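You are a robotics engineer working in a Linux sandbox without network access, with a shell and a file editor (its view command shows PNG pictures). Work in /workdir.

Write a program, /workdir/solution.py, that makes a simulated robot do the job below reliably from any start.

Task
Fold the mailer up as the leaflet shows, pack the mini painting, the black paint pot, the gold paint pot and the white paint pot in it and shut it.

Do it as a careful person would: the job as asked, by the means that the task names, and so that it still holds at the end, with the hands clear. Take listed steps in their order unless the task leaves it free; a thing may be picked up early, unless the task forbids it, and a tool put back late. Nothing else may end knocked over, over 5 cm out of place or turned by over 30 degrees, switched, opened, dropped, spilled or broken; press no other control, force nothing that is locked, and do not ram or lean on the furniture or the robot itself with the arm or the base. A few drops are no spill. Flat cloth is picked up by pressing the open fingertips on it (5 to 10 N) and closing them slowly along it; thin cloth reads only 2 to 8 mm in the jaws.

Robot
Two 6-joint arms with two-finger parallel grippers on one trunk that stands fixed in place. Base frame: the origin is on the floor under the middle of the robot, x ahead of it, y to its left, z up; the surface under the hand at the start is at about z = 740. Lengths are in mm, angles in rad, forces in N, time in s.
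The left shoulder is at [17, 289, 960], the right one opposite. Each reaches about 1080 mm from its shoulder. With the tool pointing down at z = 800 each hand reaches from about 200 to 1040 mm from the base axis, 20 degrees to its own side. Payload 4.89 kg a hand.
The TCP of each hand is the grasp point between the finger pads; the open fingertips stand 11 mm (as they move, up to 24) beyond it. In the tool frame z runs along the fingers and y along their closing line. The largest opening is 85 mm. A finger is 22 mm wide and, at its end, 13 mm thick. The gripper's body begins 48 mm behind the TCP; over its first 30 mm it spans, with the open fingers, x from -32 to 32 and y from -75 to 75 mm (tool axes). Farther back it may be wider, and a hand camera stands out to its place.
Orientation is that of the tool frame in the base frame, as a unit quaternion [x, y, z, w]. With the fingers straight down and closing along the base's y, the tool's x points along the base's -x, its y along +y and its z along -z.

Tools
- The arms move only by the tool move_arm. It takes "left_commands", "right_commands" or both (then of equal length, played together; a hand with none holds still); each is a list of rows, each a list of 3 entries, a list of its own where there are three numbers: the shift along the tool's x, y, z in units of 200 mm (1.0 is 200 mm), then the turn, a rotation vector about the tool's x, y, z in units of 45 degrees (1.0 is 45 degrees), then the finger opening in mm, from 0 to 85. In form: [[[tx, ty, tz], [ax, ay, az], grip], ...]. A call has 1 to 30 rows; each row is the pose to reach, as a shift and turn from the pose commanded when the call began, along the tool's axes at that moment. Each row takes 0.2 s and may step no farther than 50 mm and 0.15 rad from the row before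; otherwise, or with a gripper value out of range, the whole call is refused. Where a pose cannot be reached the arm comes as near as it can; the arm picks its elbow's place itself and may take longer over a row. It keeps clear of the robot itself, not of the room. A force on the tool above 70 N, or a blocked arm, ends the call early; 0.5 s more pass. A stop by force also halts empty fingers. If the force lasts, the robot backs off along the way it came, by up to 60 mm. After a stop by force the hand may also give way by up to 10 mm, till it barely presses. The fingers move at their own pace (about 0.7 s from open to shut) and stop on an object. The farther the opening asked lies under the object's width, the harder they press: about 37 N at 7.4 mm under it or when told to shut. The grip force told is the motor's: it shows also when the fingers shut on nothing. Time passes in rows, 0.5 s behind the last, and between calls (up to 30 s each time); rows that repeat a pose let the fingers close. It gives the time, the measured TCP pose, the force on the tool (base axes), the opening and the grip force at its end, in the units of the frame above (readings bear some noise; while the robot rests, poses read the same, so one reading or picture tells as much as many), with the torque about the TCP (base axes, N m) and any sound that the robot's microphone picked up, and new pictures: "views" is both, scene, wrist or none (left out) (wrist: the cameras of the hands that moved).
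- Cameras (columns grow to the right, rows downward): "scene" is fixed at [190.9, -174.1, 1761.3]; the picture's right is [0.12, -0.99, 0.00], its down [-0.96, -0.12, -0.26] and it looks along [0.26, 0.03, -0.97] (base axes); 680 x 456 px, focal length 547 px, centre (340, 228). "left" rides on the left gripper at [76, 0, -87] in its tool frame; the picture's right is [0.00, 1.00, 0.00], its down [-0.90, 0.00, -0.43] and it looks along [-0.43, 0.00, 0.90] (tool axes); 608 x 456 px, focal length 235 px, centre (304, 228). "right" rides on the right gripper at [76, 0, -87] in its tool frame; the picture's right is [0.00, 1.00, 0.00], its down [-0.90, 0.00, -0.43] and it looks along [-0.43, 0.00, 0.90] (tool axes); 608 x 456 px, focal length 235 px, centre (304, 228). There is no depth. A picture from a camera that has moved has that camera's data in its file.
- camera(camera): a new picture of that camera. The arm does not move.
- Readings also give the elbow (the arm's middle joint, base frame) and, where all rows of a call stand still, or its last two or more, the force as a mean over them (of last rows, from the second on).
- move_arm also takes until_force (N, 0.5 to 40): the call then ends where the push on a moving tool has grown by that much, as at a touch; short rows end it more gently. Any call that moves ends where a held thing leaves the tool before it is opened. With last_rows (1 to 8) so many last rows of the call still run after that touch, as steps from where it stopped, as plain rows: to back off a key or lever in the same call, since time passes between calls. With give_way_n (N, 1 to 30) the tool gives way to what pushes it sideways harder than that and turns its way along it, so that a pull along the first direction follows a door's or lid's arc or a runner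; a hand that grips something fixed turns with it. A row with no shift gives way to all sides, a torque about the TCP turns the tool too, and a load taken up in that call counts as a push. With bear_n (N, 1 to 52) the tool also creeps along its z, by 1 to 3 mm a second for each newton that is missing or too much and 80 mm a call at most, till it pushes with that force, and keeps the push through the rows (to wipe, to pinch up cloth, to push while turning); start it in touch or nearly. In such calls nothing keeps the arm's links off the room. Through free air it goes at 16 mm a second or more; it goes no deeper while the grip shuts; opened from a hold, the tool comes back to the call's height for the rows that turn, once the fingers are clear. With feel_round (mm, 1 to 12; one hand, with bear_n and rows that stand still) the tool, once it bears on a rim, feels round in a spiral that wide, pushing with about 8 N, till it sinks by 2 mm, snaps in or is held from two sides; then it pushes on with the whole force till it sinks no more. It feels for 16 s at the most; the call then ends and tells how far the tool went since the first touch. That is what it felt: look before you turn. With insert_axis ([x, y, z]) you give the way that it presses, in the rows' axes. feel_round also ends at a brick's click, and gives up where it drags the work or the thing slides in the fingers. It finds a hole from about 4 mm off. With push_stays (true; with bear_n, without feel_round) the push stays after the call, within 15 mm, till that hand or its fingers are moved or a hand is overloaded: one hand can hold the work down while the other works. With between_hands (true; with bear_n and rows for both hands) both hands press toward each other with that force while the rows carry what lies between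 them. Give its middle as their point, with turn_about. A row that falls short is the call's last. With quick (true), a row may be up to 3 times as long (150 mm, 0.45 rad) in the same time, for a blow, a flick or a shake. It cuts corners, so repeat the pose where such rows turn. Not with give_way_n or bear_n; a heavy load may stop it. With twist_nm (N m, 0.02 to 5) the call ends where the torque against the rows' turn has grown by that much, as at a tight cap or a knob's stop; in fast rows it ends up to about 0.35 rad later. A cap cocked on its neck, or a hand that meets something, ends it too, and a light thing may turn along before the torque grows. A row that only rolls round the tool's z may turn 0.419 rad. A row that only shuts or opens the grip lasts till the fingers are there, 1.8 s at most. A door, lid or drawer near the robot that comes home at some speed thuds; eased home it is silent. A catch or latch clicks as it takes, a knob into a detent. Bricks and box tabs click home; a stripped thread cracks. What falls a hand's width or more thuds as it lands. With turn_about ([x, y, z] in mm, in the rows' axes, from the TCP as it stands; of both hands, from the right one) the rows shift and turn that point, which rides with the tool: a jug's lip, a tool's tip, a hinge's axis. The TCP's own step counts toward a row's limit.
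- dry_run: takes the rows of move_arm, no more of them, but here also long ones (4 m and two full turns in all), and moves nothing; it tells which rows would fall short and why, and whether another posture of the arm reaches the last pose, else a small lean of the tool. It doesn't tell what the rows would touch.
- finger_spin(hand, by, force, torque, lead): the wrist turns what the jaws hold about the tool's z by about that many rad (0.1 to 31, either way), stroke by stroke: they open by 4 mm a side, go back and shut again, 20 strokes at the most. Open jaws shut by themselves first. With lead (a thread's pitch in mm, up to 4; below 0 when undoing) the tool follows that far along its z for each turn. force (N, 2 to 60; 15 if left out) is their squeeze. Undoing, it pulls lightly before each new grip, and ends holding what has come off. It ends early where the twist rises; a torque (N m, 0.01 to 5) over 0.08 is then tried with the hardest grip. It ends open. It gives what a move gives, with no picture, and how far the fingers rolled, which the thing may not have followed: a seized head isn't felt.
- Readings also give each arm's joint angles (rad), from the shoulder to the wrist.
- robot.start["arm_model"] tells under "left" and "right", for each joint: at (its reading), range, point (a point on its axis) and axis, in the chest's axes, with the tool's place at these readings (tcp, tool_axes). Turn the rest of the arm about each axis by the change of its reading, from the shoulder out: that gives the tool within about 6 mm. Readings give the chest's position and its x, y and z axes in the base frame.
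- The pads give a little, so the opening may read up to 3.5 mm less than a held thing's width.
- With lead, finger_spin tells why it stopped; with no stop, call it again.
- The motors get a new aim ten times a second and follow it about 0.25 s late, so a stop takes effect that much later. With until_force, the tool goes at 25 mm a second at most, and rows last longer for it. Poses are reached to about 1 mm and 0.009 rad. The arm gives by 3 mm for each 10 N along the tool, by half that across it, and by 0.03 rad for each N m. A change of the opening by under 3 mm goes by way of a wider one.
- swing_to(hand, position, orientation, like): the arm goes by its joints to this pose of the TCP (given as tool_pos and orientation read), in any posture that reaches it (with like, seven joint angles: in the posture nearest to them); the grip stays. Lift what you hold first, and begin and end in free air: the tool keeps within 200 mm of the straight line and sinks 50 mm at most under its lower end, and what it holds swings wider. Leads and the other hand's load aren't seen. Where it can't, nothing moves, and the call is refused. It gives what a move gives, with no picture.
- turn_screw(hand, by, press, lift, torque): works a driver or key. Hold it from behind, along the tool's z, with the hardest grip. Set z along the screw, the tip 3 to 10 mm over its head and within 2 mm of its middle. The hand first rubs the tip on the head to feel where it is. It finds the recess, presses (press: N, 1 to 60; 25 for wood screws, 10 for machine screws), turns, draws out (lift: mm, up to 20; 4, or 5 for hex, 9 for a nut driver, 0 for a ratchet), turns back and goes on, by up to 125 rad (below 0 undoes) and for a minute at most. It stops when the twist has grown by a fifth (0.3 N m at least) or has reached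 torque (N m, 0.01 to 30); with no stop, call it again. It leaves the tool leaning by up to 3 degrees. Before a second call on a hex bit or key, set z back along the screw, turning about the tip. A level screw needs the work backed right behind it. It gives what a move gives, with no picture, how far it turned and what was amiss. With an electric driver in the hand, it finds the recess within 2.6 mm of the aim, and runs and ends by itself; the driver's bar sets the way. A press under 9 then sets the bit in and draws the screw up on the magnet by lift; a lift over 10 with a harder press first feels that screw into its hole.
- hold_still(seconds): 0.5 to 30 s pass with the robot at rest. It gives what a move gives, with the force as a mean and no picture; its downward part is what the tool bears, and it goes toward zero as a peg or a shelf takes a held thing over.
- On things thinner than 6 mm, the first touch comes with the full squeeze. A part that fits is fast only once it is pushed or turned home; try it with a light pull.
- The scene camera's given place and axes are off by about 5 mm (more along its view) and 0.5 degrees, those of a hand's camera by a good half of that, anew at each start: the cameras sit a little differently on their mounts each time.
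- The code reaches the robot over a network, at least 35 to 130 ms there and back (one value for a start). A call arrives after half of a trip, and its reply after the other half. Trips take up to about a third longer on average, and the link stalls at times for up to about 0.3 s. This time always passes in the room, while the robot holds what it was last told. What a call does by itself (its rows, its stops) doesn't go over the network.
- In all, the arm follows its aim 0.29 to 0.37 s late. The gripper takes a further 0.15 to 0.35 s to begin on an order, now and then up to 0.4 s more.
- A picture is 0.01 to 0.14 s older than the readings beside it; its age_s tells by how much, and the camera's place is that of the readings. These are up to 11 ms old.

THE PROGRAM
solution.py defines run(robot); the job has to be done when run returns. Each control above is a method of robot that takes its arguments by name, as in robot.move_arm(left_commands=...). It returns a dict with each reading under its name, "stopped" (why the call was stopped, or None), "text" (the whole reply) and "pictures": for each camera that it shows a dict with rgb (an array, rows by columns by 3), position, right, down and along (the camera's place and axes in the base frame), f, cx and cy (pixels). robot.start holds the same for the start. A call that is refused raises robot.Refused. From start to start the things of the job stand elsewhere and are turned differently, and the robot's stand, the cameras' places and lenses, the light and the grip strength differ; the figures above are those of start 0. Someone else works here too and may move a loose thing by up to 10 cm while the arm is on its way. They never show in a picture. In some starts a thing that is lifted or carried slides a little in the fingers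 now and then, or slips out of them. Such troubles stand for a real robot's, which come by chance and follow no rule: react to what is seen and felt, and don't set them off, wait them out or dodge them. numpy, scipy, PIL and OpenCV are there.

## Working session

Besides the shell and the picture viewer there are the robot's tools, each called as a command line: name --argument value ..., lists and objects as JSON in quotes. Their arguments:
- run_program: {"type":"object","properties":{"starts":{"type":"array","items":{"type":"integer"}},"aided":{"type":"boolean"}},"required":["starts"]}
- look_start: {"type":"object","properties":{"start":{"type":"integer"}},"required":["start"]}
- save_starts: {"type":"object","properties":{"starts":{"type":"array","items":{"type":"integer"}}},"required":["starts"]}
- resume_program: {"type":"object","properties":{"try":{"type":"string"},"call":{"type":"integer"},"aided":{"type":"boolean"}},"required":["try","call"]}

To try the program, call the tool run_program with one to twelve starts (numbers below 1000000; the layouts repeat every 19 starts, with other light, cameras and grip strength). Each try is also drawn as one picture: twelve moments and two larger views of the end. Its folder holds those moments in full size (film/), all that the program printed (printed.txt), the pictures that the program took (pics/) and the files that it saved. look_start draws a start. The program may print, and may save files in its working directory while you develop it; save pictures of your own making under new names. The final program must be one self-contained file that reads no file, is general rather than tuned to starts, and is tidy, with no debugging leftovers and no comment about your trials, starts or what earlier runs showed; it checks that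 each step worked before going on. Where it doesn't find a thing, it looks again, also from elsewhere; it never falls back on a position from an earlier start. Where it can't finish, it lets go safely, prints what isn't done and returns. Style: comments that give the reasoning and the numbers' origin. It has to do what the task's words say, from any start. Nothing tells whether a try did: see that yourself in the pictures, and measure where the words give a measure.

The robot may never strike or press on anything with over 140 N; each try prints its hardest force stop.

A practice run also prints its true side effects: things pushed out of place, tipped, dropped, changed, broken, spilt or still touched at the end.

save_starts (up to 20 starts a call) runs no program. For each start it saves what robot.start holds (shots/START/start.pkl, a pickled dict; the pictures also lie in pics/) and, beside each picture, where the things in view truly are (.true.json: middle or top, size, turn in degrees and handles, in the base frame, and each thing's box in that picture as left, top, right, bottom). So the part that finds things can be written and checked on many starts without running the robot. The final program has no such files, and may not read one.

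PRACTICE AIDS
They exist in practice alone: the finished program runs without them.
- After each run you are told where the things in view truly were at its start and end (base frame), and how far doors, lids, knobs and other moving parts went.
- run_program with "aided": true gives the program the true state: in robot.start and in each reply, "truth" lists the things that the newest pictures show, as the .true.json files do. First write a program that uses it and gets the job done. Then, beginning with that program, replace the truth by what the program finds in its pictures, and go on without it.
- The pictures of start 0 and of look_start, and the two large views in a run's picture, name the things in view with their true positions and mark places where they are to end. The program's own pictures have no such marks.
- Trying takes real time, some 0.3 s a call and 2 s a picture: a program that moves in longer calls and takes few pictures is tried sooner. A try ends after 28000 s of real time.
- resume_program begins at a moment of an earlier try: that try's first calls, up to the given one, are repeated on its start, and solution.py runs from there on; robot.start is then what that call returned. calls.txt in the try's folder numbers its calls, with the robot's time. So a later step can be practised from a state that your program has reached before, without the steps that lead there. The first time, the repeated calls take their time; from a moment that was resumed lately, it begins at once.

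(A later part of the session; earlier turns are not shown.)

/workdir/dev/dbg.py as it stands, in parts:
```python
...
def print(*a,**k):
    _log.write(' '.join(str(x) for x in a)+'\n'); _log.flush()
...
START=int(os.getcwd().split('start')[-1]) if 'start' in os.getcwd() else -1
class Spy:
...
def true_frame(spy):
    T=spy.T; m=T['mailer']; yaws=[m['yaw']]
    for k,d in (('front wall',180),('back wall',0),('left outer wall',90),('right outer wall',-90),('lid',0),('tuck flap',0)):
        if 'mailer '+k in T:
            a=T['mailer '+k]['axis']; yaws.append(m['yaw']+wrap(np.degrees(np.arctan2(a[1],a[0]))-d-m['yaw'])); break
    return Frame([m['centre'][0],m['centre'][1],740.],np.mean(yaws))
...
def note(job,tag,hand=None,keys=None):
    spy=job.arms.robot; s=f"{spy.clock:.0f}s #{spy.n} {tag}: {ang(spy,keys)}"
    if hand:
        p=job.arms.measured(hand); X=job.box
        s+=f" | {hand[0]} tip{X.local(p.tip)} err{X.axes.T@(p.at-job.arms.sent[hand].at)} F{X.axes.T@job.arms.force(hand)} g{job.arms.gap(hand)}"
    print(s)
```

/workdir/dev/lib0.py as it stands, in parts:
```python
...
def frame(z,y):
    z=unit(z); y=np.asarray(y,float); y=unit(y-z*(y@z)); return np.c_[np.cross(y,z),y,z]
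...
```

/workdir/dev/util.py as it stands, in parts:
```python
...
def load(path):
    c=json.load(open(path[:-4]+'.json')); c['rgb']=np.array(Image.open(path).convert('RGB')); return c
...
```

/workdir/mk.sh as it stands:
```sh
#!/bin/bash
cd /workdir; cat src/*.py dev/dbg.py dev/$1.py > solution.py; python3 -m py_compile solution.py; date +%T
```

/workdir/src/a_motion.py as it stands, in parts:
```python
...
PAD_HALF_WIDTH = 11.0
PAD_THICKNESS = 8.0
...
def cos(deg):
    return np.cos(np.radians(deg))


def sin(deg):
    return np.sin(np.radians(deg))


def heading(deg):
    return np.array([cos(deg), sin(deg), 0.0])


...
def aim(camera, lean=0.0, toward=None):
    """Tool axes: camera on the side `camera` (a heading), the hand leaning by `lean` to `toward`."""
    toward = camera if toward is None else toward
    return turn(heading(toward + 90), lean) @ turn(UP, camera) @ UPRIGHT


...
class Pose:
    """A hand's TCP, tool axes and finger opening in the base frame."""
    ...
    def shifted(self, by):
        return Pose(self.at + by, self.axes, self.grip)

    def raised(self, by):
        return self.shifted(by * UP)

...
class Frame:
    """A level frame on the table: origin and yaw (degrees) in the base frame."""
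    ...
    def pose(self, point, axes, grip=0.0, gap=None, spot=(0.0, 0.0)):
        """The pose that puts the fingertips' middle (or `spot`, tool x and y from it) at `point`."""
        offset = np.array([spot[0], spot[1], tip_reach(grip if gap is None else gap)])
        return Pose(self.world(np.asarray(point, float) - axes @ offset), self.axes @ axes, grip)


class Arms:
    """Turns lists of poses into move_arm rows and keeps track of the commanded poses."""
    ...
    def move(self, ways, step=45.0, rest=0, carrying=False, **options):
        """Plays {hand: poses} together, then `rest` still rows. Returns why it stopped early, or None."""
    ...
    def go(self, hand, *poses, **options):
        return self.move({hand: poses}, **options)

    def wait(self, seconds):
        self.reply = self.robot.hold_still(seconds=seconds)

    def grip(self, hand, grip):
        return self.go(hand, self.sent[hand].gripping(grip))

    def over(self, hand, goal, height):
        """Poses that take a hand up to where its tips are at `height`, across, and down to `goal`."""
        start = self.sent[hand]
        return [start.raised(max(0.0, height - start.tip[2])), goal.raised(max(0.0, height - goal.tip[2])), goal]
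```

```bash
cd /workdir; for d in $(ls -d runs/* | tail -3); do echo $d; cat $d/log.txt; done
```

```text
runs/016_start13
5s #2 press:  @[538 237 741]-95.0 t0 | l tip[-117.4   -0.2    2.2] err[ 0.7 -0.2  2.5] F[ 0.  -2.4  7.9] g85.6
7s #3 slide 0.25 want [538.5 237.8 740. ] -71:  @[533 237 742]-85.0 t0 | l tip[-117.6    1.     2.2] err[0.4 0.9 2.5] F[1.6 2.  4. ] g85.6
8s #4 slide 0.50 want [539.  238.5 740. ] -48:  @[525 234 741]-76.0 t0 | l tip[-118.7    1.6    2.2] err[-0.6  1.6  2.5] F[0.7 2.4 5.8] g85.6
10s #5 slide 0.75 want [539.5 239.2 740. ] -24:  @[519 225 741]-68.0 t0 | l tip[-117.5   -0.     2. ] err[ 0.4 -0.   2.3] F[0.4 2.7 5.8] g85.9
12s #6 slide 1.00 want [540. 240. 740.] 0:  @[518 212 742]-58.0 t0 | l tip[-117.4   -0.6    2.2] err[ 0.6 -0.7  2.5] F[0.  2.3 6.6] g86.3
13s #7 rest:  @[518 212 742]-58.0 t0 | l tip[-117.4   -0.7    2.2] err[ 0.6 -0.8  2.5] F[0.9 2.3 7. ] g86.3
   STOP 8 stopped in row 1 (left hand): the held thing left the tool; the commanded pose is now the measured one
15s #10 up:  @[518 212 742]-58.0 t0
19s #12 press:  @[518 212 741]-58.0 t0 | l tip[-119.7    0.2    2.2] err[-1.7  0.2  2.5] F[-0.7 -1.2  3.1] g85.4
20s #13 slide 0.25 want [513.5 224.  740. ] -43:  @[515 216 741]-52.0 t0 | l tip[-117.9    2.1    1.7] err[0.1 2.  2. ] F[1.5 1.9 6.7] g85.8
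22s #14 slide 0.50 want [509. 236. 740.] -29:  @[508 220 742]-45.0 t0 | l tip[-117.3    0.3    2.2] err[0.7 0.2 2.5] F[1.3 1.  6. ] g85.8
23s #15 slide 0.75 want [504.5 248.  740. ] -14:  @[506 222 742]-42.0 t0 | l tip[-118.     1.     2.4] err[-0.1  1.   2.7] F[2.  0.6 2.9] g85.6
24s #16 slide 1.00 want [500. 260. 740.] 0:  @[506 223 742]-37.0 t0 | l tip[-118.5    1.1    2.1] err[-0.6  1.   2.4] F[0.9 0.8 4.9] g85.9
25s #17 rest:  @[506 223 742]-37.0 t0 | l tip[-118.5    1.1    2.1] err[-0.6  1.   2.4] F[0.7 1.6 5.7] g85.9
26s #19 up:  @[506 223 742]-37.0 t0
real 1797847491.2097251 1797847541.6295266
runs/016_start15
5s #2 press:  @[552 180 741]6.0 t0 | l tip[-117.5    1.1    2.1] err[0.5 1.1 2.4] F[-1.   1.4  8.6] g85.6
6s #3 slide 0.25 want [549.  194.2 740. ] 5:  @[550 188 741]5.0 t0 | l tip[-117.3   -1.6    2. ] err[ 0.7 -1.5  2.3] F[-0.2 -2.9  6.8] g86.0
7s #4 slide 0.50 want [546.  209.5 740. ] 3:  @[547 203 742]3.0 t0 | l tip[-117.1   -0.2    1.8] err[ 0.8 -0.1  2.1] F[ 0.5 -3.1  5. ] g86.0
8s #5 slide 0.75 want [543.  224.8 740. ] 2:  @[543 216 741]2.0 t0 | l tip[-117.5   -1.5    1.7] err[ 0.4 -1.4  2. ] F[ 0.7 -4.1  8.3] g86.4
9s #6 slide 1.00 want [540. 240. 740.] 0:  @[542 231 742]0.0 t0 | l tip[-115.9   -0.5    1.8] err[ 2.1 -0.3  2.1] F[ 0.7 -2.2  6. ] g86.4
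11s #7 rest:  @[542 231 742]0.0 t0 | l tip[-115.9   -0.3    1.8] err[ 2.1 -0.2  2.1] F[ 0.1 -2.6  6.5] g86.4
12s #9 up:  @[541 232 742]0.0 t0
15s #11 press:  @[541 232 741]0.0 t0 | l tip[-117.5   -0.3    2.2] err[ 0.5 -0.3  2.5] F[-1.6  0.5  7.4] g85.7
16s #12 slide 0.25 want [530.8 239.  740. ] 0:  @[535 235 741]-1.0 t0 | l tip[-116.5   -1.1    2.4] err[ 1.4 -1.1  2.7] F[ 2.  -1.1  3.5] g85.7
17s #13 slide 0.50 want [520.5 246.  740. ] 0:  @[528 240 741]-1.0 t0 | l tip[-115.1   -0.2    2.1] err[ 2.9 -0.1  2.4] F[ 2.6 -1.3  6.9] g86.0
18s #14 slide 0.75 want [510.2 253.  740. ] 0:  @[519 244 741]-1.0 t0 | l tip[-116.    -0.4    2.2] err[ 1.9 -0.3  2.5] F[ 2.2 -2.6  7.2] g86.0
19s #15 slide 1.00 want [500. 260. 740.] 0:  @[509 250 742]-1.0 t0 | l tip[-116.3   -1.6    1.8] err[ 1.7 -1.5  2.1] F[ 3.4 -1.7  7. ] g86.0
20s #16 rest:  @[509 250 741]-1.0 t0 | l tip[-116.4   -1.6    1.8] err[ 1.6 -1.5  2.1] F[ 3.1 -1.5  7.6] g86.0
21s #18 up:  @[508 251 742]-1.0 t0
real 1797847491.207525 1797847531.9540782
runs/016_start2
5s #2 press:  @[474 134 741]-70.0 t0 | l tip[-118.8    1.     2.2] err[-0.8  1.   2.5] F[-0.2 -0.9  8.9] g85.4
6s #3 slide 0.25 want [490.5 160.5 740. ] -53:  @[480 144 741]-63.0 t0 | l tip[-117.1    0.6    2.2] err[0.9 0.5 2.5] F[1.7 1.2 4.2] g85.4
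8s #4 slide 0.50 want [507. 187. 740.] -35:  @[485 150 742]-59.0 t0 | l tip[-117.1    0.9    2.2] err[0.8 0.9 2.5] F[2.  0.9 6.3] g85.4
9s #5 slide 0.75 want [523.5 213.5 740. ] -18:  @[494 156 741]-53.0 t0 | l tip[-116.2    0.7    2.4] err[1.7 0.6 2.7] F[2.7 1.9 9.2] g85.4
11s #6 slide 1.00 want [540. 240. 740.] 0:  @[504 159 741]-48.0 t0 | l tip[-116.8    0.3    2.1] err[1.2 0.2 2.4] F[-1.3  2.1  9.3] g86.3
12s #7 rest:  @[504 159 741]-48.0 t0 | l tip[-116.8    0.3    2. ] err[1.2 0.2 2.3] F[-2.   1.9  8.8] g86.3
13s #9 up:  @[504 159 742]-48.0 t0
18s #11 press:  @[504 159 741]-48.0 t0 | l tip[-118.3   -0.     2.5] err[-0.3 -0.   2.8] F[-0.3  1.   6.1] g85.7
19s #12 slide 0.25 want [503.  184.2 740. ] -36:  @[501 168 741]-44.0 t0 | l tip[-116.7    0.5    2.4] err[1.2 0.5 2.7] F[2.2 0.4 4.9] g85.7
20s #13 slide 0.50 want [502.  209.5 740. ] -24:  @[500 176 741]-40.0 t0 | l tip[-117.4    0.3    2.1] err[0.6 0.2 2.4] F[1.7 1.  5.7] g85.7
22s #14 slide 0.75 want [501.  234.8 740. ] -12:  @[502 184 741]-36.0 t0 | l tip[-116.5    0.4    2.1] err[1.4 0.4 2.4] F[0.3 0.8 4.6] g85.7
23s #15 slide 1.00 want [500. 260. 740.] 0:  @[505 191 741]-33.0 t0 | l tip[-117.2   -0.1    2.3] err[ 0.7 -0.1  2.6] F[1.2 0.  8.8] g85.7
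24s #16 rest:  @[505 191 741]-33.0 t0 | l tip[-117.3   -0.1    2.2] err[ 0.6 -0.1  2.5] F[0.5 0.5 8.4] g85.7
26s #18 up:  @[505 191 742]-33.0 t0
real 1797847491.2621772 1797847540.2863293
```

```bash
cd /workdir; cat > dev/lay.py <<'E'
import json,glob,numpy as np
L={}
for s in range(19):
    T={}
    for f in glob.glob(f'/workdir/shots/{s}/pics/*.true.json'):
        d=json.load(open(f)); d=d if isinstance(d,list) else d.get('things',d.get('truth'))
        for t in d: T[t['name']]=t
    L[s]=T
def corners(t):
    c=t.get('centre'); a=np.radians(t['yaw']); sx,sy=t['size'][:2]
    R=np.array([[np.cos(a),-np.sin(a)],[np.sin(a),np.cos(a)]])
    return np.array([c[:2]+R@np.array([i*sx/2,j*sy/2]) for i,j in((1,1),(1,-1),(-1,-1),(-1,1))])
if __name__=='__main__':
  for s,T in L.items():
    m=T.get('mailer'); o=f"{s:2d} m {m['centre'][:2] if m else None} {m['yaw'] if m else None}"
    for k in ('small goods board','mailer leaflet'):
        if k in T:
            C=corners(T[k]); i=np.argsort(-C[:,1])[:2]; o+=f" | {k[-7:]} {C[i].round().astype(int).tolist()}"
        else: o+=' | -'
    print(o)
E
python3 dev/lay.py
```

```text
 0 m [518.0, 117.0] -112.0 | s board [[572, -101], [364, -257]] | -
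 1 m [579.0, 161.0] -60.0 | - | leaflet [[801, -64], [609, -84]]
 2 m [474.0, 134.0] -70.0 | s board [[678, -97], [427, -164]] | -
 3 m [463.0, 204.0] -80.0 | - | -
 4 m [423.0, 306.0] -108.0 | s board [[458, -53], [651, -104]] | leaflet [[699, 163], [892, 157]]
 5 m [538.0, 280.0] -94.0 | s board [[640, -40], [484, -166]] | -
 6 m [423.0, 220.0] -60.0 | - | leaflet [[827, 142], [635, 122]]
 7 m [456.0, 247.0] -58.0 | s board [[486, -35], [658, -138]] | leaflet [[691, 116], [884, 110]]
 8 m [447.0, 303.0] -114.0 | s board [[426, 57], [676, -15]] | leaflet [[892, 105], [698, 105]]
 9 m [458.0, 198.0] -91.0 | s board [[513, -23], [374, -167]] | leaflet [[916, 115], [723, 102]]
10 m [461.0, 171.0] -112.0 | s board [[445, -83], [704, -110]] | leaflet [[916, 19], [724, 9]]
11 m [813.0, 201.0] -30.0 | s board [[787, -1], [965, -92]] | -
12 m [484.0, 292.0] -100.0 | - | -
13 m [538.0, 237.0] -95.0 | - | -
14 m [460.0, 235.0] -98.0 | s board [[573, -32], [330, -125]] | leaflet [[863, 118], [670, 112]]
15 m [552.0, 179.0] 6.0 | s board [[672, -4], [414, -36]] | leaflet [[938, 77], [744, 77]]
16 m [602.0, 218.0] -67.0 | s board [[708, -131], [448, -149]] | -
17 m [470.0, 204.0] -58.0 | - | -
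18 m [437.0, 237.0] -59.0 | s board [[428, -51], [668, -153]] | leaflet [[689, 38], [882, 34]]
```

```bash
cd /workdir; cat > src/d_fold.py <<'E'
CARD = 2.8
MID = CARD / 2
WALL_Y, WALL_H = 51.4, 55.5
LID_Y, FLAP_Y, FLAP_LEN = 106.5, 206.0, 48.0
SIDE_X, EAR_X, WING_X = 90.6, 87.2, 79.5
SIDE_LEN = 114.6
HAND_OF = {1: "right", -1: "left"}


def mirror(side, deg):
    """A heading meant for the mailer's right side (side 1), as it is on the given side."""
    return deg if side > 0 else 180 - deg


class Job:
    def __init__(self, robot):
        self.arms = Arms(robot)
        self.table = 740.0
        self.box = None

    def locate(self):
        self.arms.robot.camera(camera="scene")
        self.box = true_frame(self.arms.robot)

    def bring(self, height, **goals):
        """Takes hands to their goals by way of the given height above the table."""
        self.arms.move({hand: self.arms.over(hand, goal, self.table + height) for hand, goal in goals.items()}, rest=1)

    def holder(self, x, y, toward, lean, grip=0.0):
        """The pose, leaning over its camera, whose fingertips' lowest edge just touches the card at x, y."""
        return self.box.pose([x, y, CARD], aim(toward, lean), grip, spot=(PAD_HALF_WIDTH, 0.0))

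    def press(self, hand, touch, newtons):
        self.arms.go(hand, touch.raised(-newtons / 2.6), step=8, rest=1)
        note(self, "press", hand)

    def crease(self, hinge, out):
        """Poses of the shut fingers outside a crease: their inner tip edge u from it and z above the table."""
        def at(u, z, lean=0.0):
            return self.box.pose(np.array([*hinge, z]) + u * heading(out), aim(out, lean), spot=(-PAD_HALF_WIDTH, 0.0))
        return at

    def lift_edge(self, hand, at, out, length, push):
        arms, outward = self.arms, self.box.axes @ heading(out)
        arms.go(hand, at(length + 8, -1.4), step=8, rest=1)
        note(self, "down", hand)
        r = length - push / 3.2
        u = r
        for _ in range(5):
            arms.go(hand, at(u, -1.4), step=5, rest=2)
            force = arms.force(hand) @ outward
            note(self, "edge %.1f" % (u - r), hand)
            if abs(force - push) < push / 4:
                break
            u -= np.clip((push - force) / 3.2, -3, 3)
        shift = u - r
        arms.go(hand, *[at(shift + r * cos(a), 0.3 + (r + 2) * sin(a)) for a in range(5, 41, 5)], step=length / 9, rest=1)
        note(self, "lifted", hand)
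        arms.go(hand, at(shift + length * 0.98, length * 0.3), at(shift + length + 3, max(3.0, length * 0.25 - 11)), step=15)
        note(self, "let go", hand)
        return [at(shift + (length - 3) * cos(a) + MID * sin(a), max(3.0, length * sin(a) - 11)) for a in range(14, 87, 6)]

    @staticmethod
    def on_face(at, angle, r, lean=0.0):
        return at(r * cos(angle) + MID * sin(angle), MID + r * sin(angle) - MID * cos(angle), lean)

    def raise_front(self):
        arms = self.arms
        touch = self.holder(-38, 24, np.clip(90 - self.box.yaw, 90, 180), 33)
        at = self.crease((28, -WALL_Y), -90)
        self.bring(100, left=touch.raised(15), right=at(WALL_H + 8, 15))
        self.press("left", touch, 35)
        rise = self.lift_edge("right", at, -90, WALL_H, 14)
        arms.go("right", *rise, *[self.on_face(at, a, 42) for a in np.linspace(90, 151, 8)], step=9, rest=3)
        note(self, "over", "right")
        arms.wait(8)
        note(self, "held", "right")
        arms.go("right", *[self.on_face(at, a, 42) for a in (135, 118, 100)], at(22, 45), at(25, 90), step=20)
        note(self, "released", "right")
        arms.go("left", touch.raised(80))

    def shift_box(self, *stations):
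        arms, axes = self.arms, aim(180)
        grasp = lambda frame, grip: frame.pose([-35, -WALL_Y - 1.5, 30], axes, grip, gap=CARD)
        self.bring(110, left=grasp(self.box, 40))
        arms.grip("left", 0)
        note(self, "gripped", "left")
        way = []
        for start, end in zip((self.box,) + stations, stations):
            for share in np.linspace(0, 1, 2 + int(abs(end.yaw - start.yaw) / 15))[1:]:
                way.append(grasp(Frame(start.origin + share * (end.origin - start.origin),
                                       start.yaw + share * (end.yaw - start.yaw)), 0))
        arms.go("left", *way, step=30, rest=2, carrying=True)
        self.box = stations[-1]
        note(self, "shifted", "left")
        arms.grip("left", 30)
        arms.go("left", arms.sent["left"].raised(70))

    def raise_back(self):
        arms = self.arms
        touch = self.holder(0, 135, -90, 33, 85)
        at = self.crease((0, FLAP_Y), 90)
        self.bring(100, right=touch.raised(15), left=at(FLAP_LEN + 8, 15))
        self.press("right", touch, 35)
        rise = self.lift_edge("left", at, 90, FLAP_LEN, 14)
        arms.go("left", *rise, self.on_face(at, 90, 35), self.on_face(at, 100, 35), step=9, rest=2)
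        note(self, "flap up", "left")

        at, reach = self.crease((-55, WALL_Y), 90), FLAP_Y - WALL_Y
        arms.go("left", at(reach + 45, 35), at(reach + 45, 18, 15), step=25)
        note(self, "flap free", "left")
        touch = self.holder(-143, -15, 180, 21)
        arms.go("right", *arms.over("right", touch.raised(15), self.table + 100), rest=1)
        self.press("right", touch, 35)
        on_flap = lambda a: at((reach + 2) * cos(a) - 17 * sin(a), MID + (reach + 2) * sin(a) + 17 * cos(a), 15)
        arms.go("left", on_flap(0), step=10, rest=2)
        note(self, "on flap", "left")
        arms.go("left", *[on_flap(a) for a in range(5, 31, 5)], step=15, rest=2)
        note(self, "lid 30", "left")
        arms.go("left", *[on_flap(a) for a in range(35, 61, 5)], step=15, rest=2)
        note(self, "lid 60", "left")
        arms.go("left", *[on_flap(a) for a in (50, 40, 30)], at(reach + 15, 85, 25), at(reach + 10, 25, 33), step=30)
        note(self, "lid let go", "left")
        under = [at(reach * cos(a) - 10, MID + reach * sin(a) - 17, 33) for a in range(15, 61, 9)]
        behind = lambda a: self.on_face(at, a, np.interp(a, [75, 115], [135, 44]), np.interp(a, [100, 140], [33, 10]))
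        arms.go("left", *under, *[behind(a) for a in (67, 75)], step=25, rest=2)
        note(self, "under", "left")
        arms.go("left", *[behind(a) for a in range(81, 152, 7)], step=18, rest=3)
        note(self, "over", "left")
        arms.wait(8)
        note(self, "held", "left")
        arms.go("left", *[self.on_face(at, a, 44, lean) for a, lean in ((135, 15), (120, 22), (105, 28))], at(25, 45, 33), at(100, 80, 20), step=25)
        note(self, "released", "left")
        arms.go("right", touch.shifted(self.box.axes @ [-10, 0, 30]), touch.shifted(self.box.axes @ [-20, -100, 100]))

    def tuck_ear(self, side, end):
        arms, hand = self.arms, HAND_OF[side]

        def at(angle, off=0.0):
            along, out = heading(mirror(side, -end * angle)), heading(mirror(side, end * (90 - angle)))
            axes = aim(mirror(side, -min(angle, 90)), np.interp(angle, [60, 120], [27, 15])) if end > 0 else aim(-90, 10)
            half = PAD_HALF_WIDTH * abs(axes[:, 0] @ out) + PAD_THICKNESS * abs(axes[:, 1] @ out)
            return self.box.pose([side * EAR_X, end * WALL_Y, 12] + 35 * along + (MID + half + off) * out, axes)
        outside = at(0, 12).shifted(self.box.axes @ [side * 45, 0, 0])
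        self.bring(90, **{hand: outside})
        arms.go(hand, at(0, 12), *[at(a) for a in range(0, 91, 10)], step=15, rest=2)
        note(self, "ear 90", hand)
        arms.go(hand, *[at(a) for a in range(100, 151, 10)], step=15, rest=3)
        note(self, "ear 150", hand)
        arms.go(hand, *[at(a) for a in (135, 120, 105, 90, 75)], at(70, 12), step=20)
        note(self, "ear free", hand)

    def roll_side(self, side):
        arms, hand, out = self.arms, HAND_OF[side], mirror(side, 0)
        at = self.crease((side * SIDE_X, -28), out)
        self.bring(80, **{hand: at(SIDE_LEN + 8, 15)})
        rise = self.lift_edge(hand, at, out, SIDE_LEN, 8)
        arms.go(hand, *rise[:-1], self.on_face(at, 90, 100, 8), step=15, rest=3)
        note(self, "side up", hand)
        arms.go(hand, self.on_face(at, 70, 100, 8), at(SIDE_LEN, 85))
        note(self, "side free", hand)

        def pusher(x, z, y=-14.0, gap=43.0):
            """The pose with the inner finger's back at x and its tip at z."""
            return self.box.pose([side * (x + PAD_THICKNESS + gap / 2), y, z], aim(-90, 12), gap)
        arms.go(hand, pusher(SIDE_X + SIDE_LEN + 5, 50))
        note(self, "pusher", hand)
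        arms.go(hand, *[pusher(SIDE_X + SIDE_LEN * cos(a) + MID, SIDE_LEN * sin(a) - 14) for a in range(34, 91, 8)], step=18, rest=2)
        note(self, "pushed up", hand)
        arms.go(hand, *[pusher(EAR_X + 44 * cos(a) + 3 * sin(a), 57 + 44 * sin(a) - 2 * cos(a)) for a in range(100, 181, 10)], step=12, rest=2)
        note(self, "pushed over", hand)
        arms.go(hand, pusher(43, 38, -8), step=8, rest=2)
        note(self, "pushed down 1", hand)
        arms.go(hand, pusher(43, 20, -3), step=8, rest=2)
        note(self, "pushed down 2", hand)
        for gap in (32, 21, 10):
            arms.go(hand, pusher(SIDE_X + MID + 1 - gap - PAD_THICKNESS, 16, -3, gap), rest=2)
            note(self, "pinch", hand)
        arms.go(hand, self.box.pose([side * EAR_X, -3, 14], aim(-90, 12), 0, gap=10), rest=3)
        note(self, "pinched", hand)
E
cat > dev/m1.py <<'E'
def run(robot):
    spy=Spy(robot); job=Job(spy); arms=job.arms
    job.locate()
    try:
        job.raise_front(); job.locate(); note(job,'front')
        arms.go('right',Pose([450,-150,920],aim(-90),0))
        job.shift_box(Frame([500,320,740],job.box.yaw),Frame([500,320,740],0),Frame([550,280,740],0))
        arms.go('left',job.box.pose([0,280,120],aim(90)))
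        job.locate(); note(job,'A')
        job.raise_back(); job.locate(); note(job,'back')
        arms.go('right',Pose([450,-100,920],aim(-90),0))
        arms.go('left',job.box.pose([-200,120,150],aim(150)),job.box.pose([-200,-60,150],aim(180)))
        job.shift_box(Frame([500,320,740],0),Frame([500,310,740],-90))
        arms.go('left',job.box.pose([-250,-30,150],aim(-90)))
        job.locate(); note(job,'B')
    except Trouble as e: print('TROUBLE',e)
E
./mk.sh m1
```

```text
10:14:24
```

run_program --starts '[13,8]' --aided true

```text
start 13: the program ran to its end; ended at 61 s after 23 calls; force stops 0; side effects: none; picture: runs/017_start13/film.png
truly, at the start (base frame, mm): mailer middle [538.0, 237.0, 741.0], turned -95.0 degrees; mini painting middle [524.0, -117.0, 754.0], turned 170.0 degrees; mailer inside top [542.0, 237.0, 743.0], turned -95.0 degrees; black paint pot middle [631.0, -82.0, 758.0], turned 158.0 degrees; gold paint pot middle [612.0, -157.0, 758.0], turned 167.0 degrees; white paint pot middle [593.0, -233.0, 758.0], turned 176.0 degrees; mailer left back ear middle [625.0, 340.0, 741.0], turned to 0.0 degrees (shut 90.0, open 0.0); mailer left outer wall middle [548.0, 355.0, 741.0], turned to -0.0 degrees (shut 90.0, open 0.0); mailer left wall top middle [551.0, 386.0, 741.0], turned to -0.0 degrees (shut 90.0, open 0.0); mailer left inner wall middle [553.0, 416.0, 741.0], turned to -0.0 degrees (shut 90.0, open 0.0); mailer left lid wing middle [703.0, 322.0, 741.0], turned to 0.0 degrees (shut 90.0, open 0.0); mailer back wall middle [617.0, 230.0, 741.0], turned to -0.0 degrees (shut 90.0, open 0.0); mailer left front ear middle [470.0, 353.0, 741.0], turned to -0.0 degrees (shut 90.0, open 0.0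); mailer lid middle [694.0, 223.0, 741.0], turned to -0.0 degrees (shut 90.0, open 0.0); mailer front wall middle [460.0, 244.0, 741.0], turned to 0.0 degrees (shut 90.0, open 0.0); mailer tuck flap middle [767.0, 217.0, 741.0], turned to -0.0 degrees (shut 90.0, open 0.0)
truly, at the end (base frame, mm): mailer middle [540.0, 237.0, 742.0], turned -94.0 degrees; mini painting middle [524.0, -117.0, 754.0], turned 170.0 degrees; mailer inside top [544.0, 236.0, 743.0], turned -94.0 degrees; black paint pot middle [631.0, -82.0, 758.0], turned 158.0 degrees; gold paint pot middle [612.0, -157.0, 758.0], turned 167.0 degrees; white paint pot middle [593.0, -233.0, 758.0], turned 176.0 degrees; mailer lid middle [696.0, 226.0, 742.0], turned to -0.1 degrees (shut 90.0, open 0.0); mailer back wall middle [619.0, 231.0, 742.0], turned to 0.0 degrees (shut 90.0, open 0.0); mailer tuck flap middle [769.0, 221.0, 742.0], turned to -0.0 degrees (shut 90.0, open 0.0); mailer left lid wing middle [703.0, 325.0, 742.0], turned to -0.0 degrees (shut 90.0, open 0.0); mailer right lid wing middle [690.0, 127.0, 742.0], turned to -0.0 degrees (shut 90.0, open 0.0); mailer left back ear middle [624.0, 341.0, 742.0], turned to 0.1 degrees (shut 90.0, open 0.0); mailer right back ear middle [610.0, 122.0, 742.0], turned to 0.0 degrees (shut 90.0, open 0.0); mailer left outer wall middle [548.0, 355.0, 742.0], turned to 0.1 degrees (shut 90.0, open 0.0); mailer right outer wall middle [532.0, 118.0, 742.0], turned to 0.2 degrees (shut 90.0, open 0.0); mailer left wall top middle [550.0, 386.0, 742.0], turned to -0.0 degrees (shut 90.0, open 0.0)
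truly, parts that move: mailer left back ear turns from 90 (shut) to 0 (open) degrees: 0 at the start, 0 to 0.1 on the way, 0.1 at the end; mailer left outer wall turns from 90 (shut) to 0 (open) degrees: -0 at the start, -0 to 0.1 on the way, 0.1 at the end; mailer left wall top turns from 90 (shut) to 0 (open) degrees: -0 at the start, -0 to -0 on the way, -0 at the end; mailer left inner wall turns from 90 (shut) to 0 (open) degrees: -0 at the start, -0 to -0 on the way, -0 at the end; mailer left lid wing turns from 90 (shut) to 0 (open) degrees: 0 at the start, 0 to 0 on the way, -0 at the end; mailer back wall turns from 90 (shut) to 0 (open) degrees: -0 at the start, -0 to 0.1 on the way, 0 at the end; mailer left front ear turns from 90 (shut) to 0 (open) degrees: -0 at the start, -0 to -0 on the way, 0 at the end; mailer lid turns from 90 (shut) to 0 (open) degrees: -0 at the start, -0.1 to -0 on the way, -0.1 at the end

start 8: the program ran to its end; ended at 79 s after 31 calls; force stops 0; side effects: none; picture: runs/017_start8/film.png
truly, at the start (base frame, mm): mailer middle [447.0, 303.0, 741.0], turned -114.0 degrees; mini painting middle [492.0, -113.0, 754.0], turned -102.0 degrees; mailer inside top [450.0, 302.0, 743.0], turned -114.0 degrees; black paint pot middle [460.0, -5.0, 758.0], turned -114.0 degrees; gold paint pot middle [535.0, -26.0, 758.0], turned -105.0 degrees; white paint pot middle [610.0, -47.0, 758.0], turned -96.0 degrees; small goods board middle [523.0, -75.0, 743.0], turned -106.0 degrees; mailer left inner wall middle [519.0, 467.0, 741.0], turned to -0.0 degrees (shut 90.0, open 0.0); mailer left back ear middle [562.0, 372.0, 741.0], turned to 0.0 degrees (shut 90.0, open 0.0); mailer left wall top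 middle [507.0, 440.0, 741.0], turned to -0.0 degrees (shut 90.0, open 0.0); mailer left lid wing middle [631.0, 331.0, 741.0], turned to 0.0 degrees (shut 90.0, open 0.0); mailer leaflet middle [795.0, -105.0, 873.0], turned -90.0 degrees; mailer left outer wall middle [495.0, 412.0, 741.0], turned to -0.0 degrees (shut 90.0, open 0.0); mailer left front ear middle [420.0, 435.0, 741.0], turned to -0.0 degrees (shut 90.0, open 0.0); mailer back wall middle [519.0, 271.0, 741.0], turned to -0.0 degrees (shut 90.0, open 0.0); mailer right lid wing middle [550.0, 149.0, 741.0], turned to 0.0 degrees (shut 90.0, open 0.0)
truly, at the end (base frame, mm): mailer middle [447.0, 304.0, 742.0], turned -113.0 degrees; mini painting middle [492.0, -113.0, 754.0], turned -102.0 degrees; mailer inside top [451.0, 302.0, 743.0], turned -113.0 degrees; black paint pot middle [460.0, -5.0, 758.0], turned -114.0 degrees; gold paint pot middle [535.0, -26.0, 758.0], turned -105.0 degrees; white paint pot middle [610.0, -47.0, 758.0], turned -96.0 degrees; mailer tuck flap middle [652.0, 218.0, 759.0], turned to 46.9 degrees (shut 90.0, open 0.0); mailer back wall middle [520.0, 273.0, 742.0], turned to -0.1 degrees (shut 90.0, open 0.0); mailer lid middle [591.0, 244.0, 741.0], turned to 0.0 degrees (shut 90.0, open 0.0); mailer left lid wing middle [630.0, 335.0, 742.0], turned to 0.1 degrees (shut 90.0, open 0.0); mailer left back ear middle [561.0, 375.0, 742.0], turned to 0.1 degrees (shut 90.0, open 0.0); mailer right lid wing middle [553.0, 152.0, 742.0], turned to 0.3 degrees (shut 90.0, open 0.0); mailer right back ear middle [476.0, 173.0, 742.0], turned to 0.2 degrees (shut 90.0, open 0.0); mailer left outer wall middle [493.0, 413.0, 742.0], turned to 0.1 degrees (shut 90.0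, open 0.0); mailer left wall top middle [505.0, 442.0, 742.0], turned to -0.0 degrees (shut 90.0, open 0.0); mailer right outer wall middle [401.0, 195.0, 742.0], turned to 0.0 degrees (shut 90.0, open 0.0)
truly, parts that move: mailer left inner wall turns from 90 (shut) to 0 (open) degrees: -0 at the start, -0 to -0 on the way, -0 at the end; mailer left back ear turns from 90 (shut) to 0 (open) degrees: 0 at the start, 0 to 0.1 on the way, 0.1 at the end; mailer left wall top turns from 90 (shut) to 0 (open) degrees: -0 at the start, -0 to -0 on the way, -0 at the end; mailer left lid wing turns from 90 (shut) to 0 (open) degrees: 0 at the start, 0 to 0.1 on the way, 0.1 at the end; mailer left outer wall turns from 90 (shut) to 0 (open) degrees: -0 at the start, -0 to 0.1 on the way, 0.1 at the end; mailer left front ear turns from 90 (shut) to 0 (open) degrees: -0 at the start, -0 to -0 on the way, 0 at the end; mailer back wall turns from 90 (shut) to 0 (open) degrees: -0 at the start, -0.1 to 0.1 on the way, -0.1 at the end; mailer right lid wing turns from 90 (shut) to 0 (open) degrees: 0 at the start, 0 to 0.3 on the way, 0.3 at the end
```

```bash
cd /workdir; for d in $(ls -d runs/* | tail -2); do echo $d; cat $d/log.txt; done
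```

```text
runs/017_start13
6s #3 press:  @[538 237 741]-95.0 t0 | l tip[-28.9  25.5   8. ] err[-0.3  1.5 12.6] F[ 0.8 -5.7 38.3] g0.1
8s #4 down:  @[538 237 741]-95.0 t0 | r tip[  28.1 -126.1   -0.3] err[ 0.1 -0.2  1.1] F[ 0.5 -0.9  3.1] g0.1
10s #5 edge 0.0:  @[538 237 741]-95.0 t0 | r tip[  27.8 -117.2   -0.4] err[-0.2 -3.6  1. ] F[-0.3 -9.3  7.2] g0.1
11s #6 edge -1.5:  @[538 237 741]-95.0 t0 | r tip[  27.8 -117.    -0.4] err[-0.2 -4.8  1. ] F[  0.7 -12.5   8. ] g0.1
14s #7 lifted:  @[540 236 741]-94.0 t0 | r tip[ 27.3 -99.6  33.6] err[-0.8  0.4 -0.9] F[ 0.8 -0.1 -1. ] g0.1
15s #8 let go:  @[540 236 741]-94.0 t0 | r tip[  28.2 -119.     3.6] err[0.1 0.3 0.6] F[ 0.2  0.3 -0.4] g0.1
21s #9 over:  @[540 236 741]-94.0 t0 | r tip[ 28.3 -27.8  22.1] err[ 0.3 -1.5 -0.9] F[-0.1  0.1  0. ] g0.1
30s #10 held:  @[540 236 741]-94.0 t0 | r tip[ 28.3 -27.8  22.1] err[ 0.3 -1.5 -0.9] F[0.1 0.1 0. ] g0.1
32s #11 released:  @[540 236 741]-94.0 t0 | r tip[ 29.5 -87.3  88.6] err[ 1.5 -0.  -1.4] F[-0.9 -0.8  0.2] g0.1
33s #13 front:  @[540 237 742]-94.0 t0
40s #16 gripped:  @[540 237 742]-94.0 t0 | l tip[-33.8 -50.3  31.8] err[1.1 2.5 1.7] F[0.1 0.1 0.1] g0.2
46s #17 shifted:  @[540 237 742]-94.0 t0 | l tip[-35.6 -53.2  29.6] err[-0.7 -0.3 -0.5] F[ 0.7 -0.2  0.1] g0.2
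52s #21 A:  @[540 237 742]-94.0 t0
TROUBLE left hand out of reach, approached as far as the arm can: row 7 (row 7: joint 6 at its end (1 is at the shoulder); short by 9.0 mm and 0.087 rad)
runs/017_start8
6s #3 press:  @[447 303 741]-114.0 t0 | l tip[-28.2  23.9   7.8] err[ 0.4 -0.2 12.4] F[ 6.  -4.4 43.4] g0.1
9s #4 down:  @[447 303 741]-114.0 t0 | r tip[  28.1 -126.    -0.5] err[ 0.1 -0.1  0.9] F[ 2.6 -0.5  3.7] g0.2
10s #5 edge 0.0:  @[447 303 741]-114.0 t0 | r tip[  27.8 -117.3   -0.2] err[-0.2 -3.7  1.2] F[  0.1 -10.2   3.8] g0.2
12s #6 edge -1.2:  @[447 303 741]-114.0 t0 | r tip[  27.9 -116.9   -0.1] err[-0.1 -4.3  1.3] F[  0.4 -12.5   4.2] g0.2
14s #7 lifted:  @[448 303 741]-113.0 t0 | r tip[  27.9 -100.6   33.5] err[-0.1 -0.2 -1. ] F[ 0.4 -0.   0.1] g0.2
16s #8 let go:  @[448 303 741]-113.0 t0 | r tip[  27.9 -119.     1.5] err[-0.2  0.7 -1.5] F[-0.9 -0.5 -0.4] g0.2
21s #9 over:  @[449 303 741]-113.0 t0 | r tip[ 27.4 -26.3  22.6] err[-0.6 -0.  -0.4] F[-0.2 -0.1  0. ] g0.2
30s #10 held:  @[449 303 741]-113.0 t0 | r tip[ 27.4 -26.3  22.6] err[-0.6 -0.  -0.4] F[0.  0.1 0.1] g0.2
32s #11 released:  @[449 303 741]-113.0 t0 | r tip[ 28.5 -87.4  90.2] err[ 0.5 -0.   0.2] F[-0.1  0.3  0.7] g0.2
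33s #13 front:  @[449 303 742]-113.0 t0
41s #16 gripped:  @[449 303 742]-113.0 t0 | l tip[-33.5 -53.1  30.5] err[ 1.3 -0.2  0.4] F[-0.1 -0.1 -0.1] g0.0
46s #17 shifted:  @[449 303 742]-113.0 t0 | l tip[-35.1 -53.6  29.2] err[-0.1 -0.7 -0.9] F[ 0.4 -0.3 -0. ] g0.0
52s #21 A:  @[449 303 742]-113.0 t0
63s #24 press:  @[449 303 742]-113.0 t0 | r tip[ -0.6 144.9   7.7] err[-0.6  0.6 12.4] F[ 4.8  0.8 22.3] g86.1
65s #25 down:  @[449 303 742]-113.0 t0 | l tip[  0.8 273.4  -0.4] err[0.7 0.3 1. ] F[-0.4  1.  -0.4] g0.2
66s #26 edge 0.0:  @[448 304 742]-113.0 t0 | l tip[  0.3 264.5  -0. ] err[0.3 3.6 1.4] F[-0.7 10.6  0.1] g0.2
69s #27 lifted: T=8 @[447 304 742]-113.0 t0 | l tip[  0.5 250.4  30.1] err[ 0.6 -0.   0.5] F[ 0.3 -0.2 -0.1] g0.2
70s #28 let go: T=8 @[447 304 742]-113.0 t0 | l tip[  0.8 268.1   3.2] err[0.9 0.  0.2] F[ 0.3 -0.2 -0.7] g0.2
74s #29 flap up: T=94 @[447 304 742]-113.0 t0 | l tip[  0.1 213.6  37.1] err[0.2 1.1 1. ] F[-0.9  4.  -0.3] g0.2
77s #30 flap free: T=47 @[447 304 742]-113.0 t0 | l tip[-53.9 262.2  14.7] err[ 1.   0.7 -0.4] F[0.1 0.2 0.7] g0.2
TROUBLE right hand out of reach, approached as far as the arm can: row 6 (row 6: the arm would meet the other arm; short by 5.0 mm and 0.035 rad)
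```

```bash
cd /workdir; cat > dev/m2.py <<'E'
def run(robot):
    spy=Spy(robot); job=Job(spy); arms=job.arms
    job.locate(); V=START//19
    try:
        hx,hd,gap,wx,N,R,pre=[(-38,180,0,28,50,20,2),(-5,150,0,28,50,20,2),(-30,180,0,28,50,26,3)][V]
        touch = job.holder(hx, 26, hd, 33,gap)
        at = job.crease((wx, -WALL_Y), -90); L=WALL_H
        job.bring(100, left=touch.raised(15), right=at(L + 8, 15))
        job.press("left", touch, N)
        arms.go('left',arms.sent['left'].shifted(job.box.axes@[0,-pre,0]))
        arms.go('right', at(L + 8, -1.4), step=8, rest=1)
        r=L-R/2.6
        arms.go('right', at(r, -1.4), step=5, rest=2); note(job,'edge','right'); note(job,'   ','left')
        for A in ((3,6),(10,14),(19,24),(30,35,40),(46,52,58)):
            arms.go('right', *[at(r * cos(a), (r+1) * sin(a)) for a in A], step=8); note(job,'a%d'%A[-1],'right')
        note(job,'   ','left')
        arms.go('right',at(L,25),at(L+5,5),step=15); note(job,'free','right')
    except Trouble as e: print('TROUBLE',e)
E
./mk.sh m2
```

```text
10:17:43
```

run_program --starts '[13,32,51]' --aided true

```text
start 13: the program ran to its end; ended at 18 s after 12 calls; force stops 0; side effects: mailer is still touched; picture: runs/018_start13/film.png
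truly, at the start (base frame, mm): mailer middle [538.0, 237.0, 741.0], turned -95.0 degrees; mini painting middle [524.0, -117.0, 754.0], turned 170.0 degrees; mailer inside top [542.0, 237.0, 743.0], turned -95.0 degrees; black paint pot middle [631.0, -82.0, 758.0], turned 158.0 degrees; gold paint pot middle [612.0, -157.0, 758.0], turned 167.0 degrees; white paint pot middle [593.0, -233.0, 758.0], turned 176.0 degrees; mailer left back ear middle [625.0, 340.0, 741.0], turned to 0.0 degrees (shut 90.0, open 0.0); mailer left outer wall middle [548.0, 355.0, 741.0], turned to -0.0 degrees (shut 90.0, open 0.0); mailer left wall top middle [551.0, 386.0, 741.0], turned to -0.0 degrees (shut 90.0, open 0.0); mailer left inner wall middle [553.0, 416.0, 741.0], turned to -0.0 degrees (shut 90.0, open 0.0); mailer left lid wing middle [703.0, 322.0, 741.0], turned to 0.0 degrees (shut 90.0, open 0.0); mailer back wall middle [617.0, 230.0, 741.0], turned to -0.0 degrees (shut 90.0, open 0.0); mailer left front ear middle [470.0, 353.0, 741.0], turned to -0.0 degrees (shut 90.0, open 0.0); mailer lid middle [694.0, 223.0, 741.0], turned to -0.0 degrees (shut 90.0, open 0.0); mailer front wall middle [460.0, 244.0, 741.0], turned to 0.0 degrees (shut 90.0, open 0.0); mailer tuck flap middle [767.0, 217.0, 741.0], turned to -0.0 degrees (shut 90.0, open 0.0)
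truly, at the end (base frame, mm): mailer middle [540.0, 237.0, 741.0], turned -94.0 degrees; mini painting middle [524.0, -117.0, 754.0], turned 170.0 degrees; mailer inside top [544.0, 237.0, 743.0], turned -94.0 degrees; black paint pot middle [631.0, -82.0, 758.0], turned 158.0 degrees; gold paint pot middle [612.0, -157.0, 758.0], turned 167.0 degrees; white paint pot middle [593.0, -233.0, 758.0], turned 176.0 degrees; mailer front wall middle [463.0, 243.0, 752.0], turned to 23.0 degrees (shut 90.0, open 0.0); mailer back wall middle [618.0, 231.0, 741.0], turned to 0.1 degrees (shut 90.0, open 0.0); mailer left outer wall middle [549.0, 355.0, 742.0], turned to 0.2 degrees (shut 90.0, open 0.0); mailer left back ear middle [625.0, 340.0, 742.0], turned to 0.1 degrees (shut 90.0, open 0.0); mailer right front ear middle [456.0, 133.0, 752.0], turned to -0.0 degrees (shut 90.0, open 0.0); mailer left wall top middle [551.0, 386.0, 742.0], turned to -0.0 degrees (shut 90.0, open 0.0); mailer left front ear middle [473.0, 352.0, 752.0], turned to 0.0 degrees (shut 90.0, open 0.0); mailer lid middle [696.0, 225.0, 742.0], turned to -0.0 degrees (shut 90.0, open 0.0); mailer left inner wall middle [553.0, 416.0, 742.0], turned to -0.0 degrees (shut 90.0, open 0.0); mailer left lid wing middle [704.0, 324.0, 742.0], turned to -0.0 degrees (shut 90.0, open 0.0)
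truly, parts that move: mailer left back ear turns from 90 (shut) to 0 (open) degrees: 0 at the start, 0 to 0.1 on the way, 0.1 at the end; mailer left outer wall turns from 90 (shut) to 0 (open) degrees: -0 at the start, -0 to 0.2 on the way, 0.2 at the end; mailer left wall top turns from 90 (shut) to 0 (open) degrees: -0 at the start, -0 to -0 on the way, -0 at the end; mailer left inner wall turns from 90 (shut) to 0 (open) degrees: -0 at the start, -0 to -0 on the way, -0 at the end; mailer left lid wing turns from 90 (shut) to 0 (open) degrees: 0 at the start, 0 to 0 on the way, -0 at the end; mailer back wall turns from 90 (shut) to 0 (open) degrees: -0 at the start, -0 to 0.1 on the way, 0.1 at the end; mailer left front ear turns from 90 (shut) to 0 (open) degrees: -0 at the start, -0 to -0 on the way, 0 at the end; mailer lid turns from 90 (shut) to 0 (open) degrees: -0 at the start, -0 to -0 on the way, -0 at the end

start 32: the program ran to its end; ended at 20 s after 12 calls; force stops 0; side effects: mailer is still touched; picture: runs/018_start32/film.png
truly, at the start (base frame, mm): mailer middle [538.0, 237.0, 741.0], turned -95.0 degrees; mini painting middle [524.0, -117.0, 754.0], turned 170.0 degrees; mailer inside top [542.0, 236.0, 743.0], turned -95.0 degrees; black paint pot middle [631.0, -82.0, 758.0], turned 158.0 degrees; gold paint pot middle [612.0, -158.0, 758.0], turned 167.0 degrees; white paint pot middle [593.0, -233.0, 758.0], turned 176.0 degrees; mailer front wall middle [460.0, 244.0, 741.0], turned to 0.0 degrees (shut 90.0, open 0.0); mailer back wall middle [617.0, 230.0, 741.0], turned to -0.0 degrees (shut 90.0, open 0.0); mailer right front ear middle [451.0, 134.0, 741.0], turned to -0.0 degrees (shut 90.0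, open 0.0); mailer left front ear middle [470.0, 353.0, 741.0], turned to -0.0 degrees (shut 90.0, open 0.0); mailer right outer wall middle [528.0, 119.0, 741.0], turned to -0.0 degrees (shut 90.0, open 0.0); mailer left outer wall middle [548.0, 355.0, 741.0], turned to -0.0 degrees (shut 90.0, open 0.0); mailer right wall top middle [525.0, 88.0, 741.0], turned to -0.0 degrees (shut 90.0, open 0.0); mailer left wall top middle [551.0, 386.0, 741.0], turned to -0.0 degrees (shut 90.0, open 0.0); mailer right back ear middle [606.0, 121.0, 741.0], turned to 0.0 degrees (shut 90.0, open 0.0); mailer left back ear middle [625.0, 339.0, 741.0], turned to 0.0 degrees (shut 90.0, open 0.0)
truly, at the end (base frame, mm): mailer middle [540.0, 237.0, 741.0], turned -95.0 degrees; mini painting middle [524.0, -117.0, 754.0], turned 170.0 degrees; mailer inside top [544.0, 236.0, 743.0], turned -95.0 degrees; black paint pot middle [631.0, -82.0, 758.0], turned 158.0 degrees; gold paint pot middle [612.0, -158.0, 758.0], turned 167.0 degrees; white paint pot middle [593.0, -233.0, 758.0], turned 176.0 degrees; mailer front wall middle [464.0, 243.0, 753.0], turned to 24.6 degrees (shut 90.0, open 0.0); mailer back wall middle [618.0, 230.0, 741.0], turned to 0.1 degrees (shut 90.0, open 0.0); mailer right front ear middle [456.0, 133.0, 752.0], turned to 0.0 degrees (shut 90.0, open 0.0); mailer left back ear middle [626.0, 340.0, 742.0], turned to 0.1 degrees (shut 90.0, open 0.0); mailer left outer wall middle [549.0, 355.0, 742.0], turned to 0.1 degrees (shut 90.0, open 0.0); mailer lid middle [696.0, 224.0, 742.0], turned to -0.0 degrees (shut 90.0, open 0.0); mailer right back ear middle [608.0, 121.0, 742.0], turned to 0.1 degrees (shut 90.0, open 0.0); mailer right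 outer wall middle [530.0, 119.0, 742.0], turned to 0.1 degrees (shut 90.0, open 0.0); mailer left front ear middle [473.0, 352.0, 752.0], turned to 0.0 degrees (shut 90.0, open 0.0); mailer left wall top middle [552.0, 386.0, 742.0], turned to -0.0 degrees (shut 90.0, open 0.0)
truly, parts that move: mailer front wall turns from 90 (shut) to 0 (open) degrees: 0 at the start, 0 to 55.4 on the way, 24.6 at the end; mailer back wall turns from 90 (shut) to 0 (open) degrees: -0 at the start, -0 to 0.1 on the way, 0.1 at the end; mailer right front ear turns from 90 (shut) to 0 (open) degrees: -0 at the start, -0 to -0 on the way, 0 at the end; mailer left front ear turns from 90 (shut) to 0 (open) degrees: -0 at the start, -0 to -0 on the way, 0 at the end; mailer right outer wall turns from 90 (shut) to 0 (open) degrees: -0 at the start, -0 to 0.1 on the way, 0.1 at the end; mailer left outer wall turns from 90 (shut) to 0 (open) degrees: -0 at the start, -0 to 0.1 on the way, 0.1 at the end; mailer right wall top turns from 90 (shut) to 0 (open) degrees: -0 at the start, -0 to -0 on the way, -0 at the end; mailer left wall top turns from 90 (shut) to 0 (open) degrees: -0 at the start, -0 to -0 on the way, -0 at the end

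start 51: the program ran to its end; ended at 19 s after 12 calls; force stops 0; side effects: mailer is still touched; picture: runs/018_start51/film.png
truly, at the start (base frame, mm): mailer middle [538.0, 237.0, 741.0], turned -95.0 degrees; mini painting middle [524.0, -117.0, 754.0], turned 170.0 degrees; mailer inside top [542.0, 236.0, 743.0], turned -95.0 degrees; black paint pot middle [631.0, -82.0, 758.0], turned 158.0 degrees; gold paint pot middle [612.0, -158.0, 758.0], turned 167.0 degrees; white paint pot middle [593.0, -233.0, 758.0], turned 176.0 degrees; small goods board middle [563.0, -147.0, 743.0], turned 166.0 degrees; mailer left back ear middle [625.0, 339.0, 741.0], turned to 0.0 degrees (shut 90.0, open 0.0); mailer left lid wing middle [703.0, 322.0, 741.0], turned to 0.0 degrees (shut 90.0, open 0.0); mailer left outer wall middle [548.0, 355.0, 741.0], turned to -0.0 degrees (shut 90.0, open 0.0); mailer left wall top middle [551.0, 386.0, 741.0], turned to -0.0 degrees (shut 90.0, open 0.0); mailer left inner wall middle [554.0, 415.0, 741.0], turned to -0.0 degrees (shut 90.0, open 0.0); mailer back wall middle [617.0, 230.0, 741.0], turned to -0.0 degrees (shut 90.0, open 0.0); mailer leaflet middle [836.0, -124.0, 873.0], turned -86.0 degrees; mailer lid middle [694.0, 223.0, 741.0], turned to -0.0 degrees (shut 90.0, open 0.0); mailer right inner wall middle [523.0, 58.0, 741.0], turned to -0.0 degrees (shut 90.0, open 0.0)
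truly, at the end (base frame, mm): mailer middle [540.0, 237.0, 741.0], turned -94.0 degrees; mini painting middle [524.0, -117.0, 754.0], turned 170.0 degrees; mailer inside top [544.0, 237.0, 743.0], turned -94.0 degrees; black paint pot middle [631.0, -82.0, 758.0], turned 158.0 degrees; gold paint pot middle [612.0, -158.0, 758.0], turned 167.0 degrees; white paint pot middle [593.0, -233.0, 758.0], turned 176.0 degrees; mailer front wall middle [464.0, 243.0, 753.0], turned to 24.3 degrees (shut 90.0, open 0.0); mailer back wall middle [619.0, 232.0, 741.0], turned to 0.1 degrees (shut 90.0, open 0.0); mailer left outer wall middle [549.0, 356.0, 742.0], turned to 0.1 degrees (shut 90.0, open 0.0); mailer left back ear middle [625.0, 341.0, 742.0], turned to 0.1 degrees (shut 90.0, open 0.0); mailer right front ear middle [457.0, 133.0, 752.0], turned to -0.0 degrees (shut 90.0, open 0.0); mailer left wall top middle [551.0, 386.0, 742.0], turned to -0.0 degrees (shut 90.0, open 0.0); mailer left front ear middle [473.0, 352.0, 752.0], turned to 0.0 degrees (shut 90.0, open 0.0); mailer lid middle [696.0, 226.0, 742.0], turned to -0.0 degrees (shut 90.0, open 0.0); mailer left lid wing middle [704.0, 325.0, 742.0], turned to -0.0 degrees (shut 90.0, open 0.0); mailer left inner wall middle [553.0, 416.0, 742.0], turned to -0.0 degrees (shut 90.0, open 0.0)
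truly, parts that move: mailer left back ear turns from 90 (shut) to 0 (open) degrees: 0 at the start, 0 to 0.1 on the way, 0.1 at the end; mailer left lid wing turns from 90 (shut) to 0 (open) degrees: 0 at the start, 0 to 0 on the way, -0 at the end; mailer left outer wall turns from 90 (shut) to 0 (open) degrees: -0 at the start, -0 to 0.1 on the way, 0.1 at the end; mailer left wall top turns from 90 (shut) to 0 (open) degrees: -0 at the start, -0 to -0 on the way, -0 at the end; mailer left inner wall turns from 90 (shut) to 0 (open) degrees: -0 at the start, -0 to -0 on the way, -0 at the end; mailer back wall turns from 90 (shut) to 0 (open) degrees: -0 at the start, -0 to 0.1 on the way, 0.1 at the end; mailer lid turns from 90 (shut) to 0 (open) degrees: -0 at the start, -0 to -0 on the way, -0 at the end; mailer right inner wall turns from 90 (shut) to 0 (open) degrees: -0 at the start, -0 to -0 on the way, -0 at the end
```

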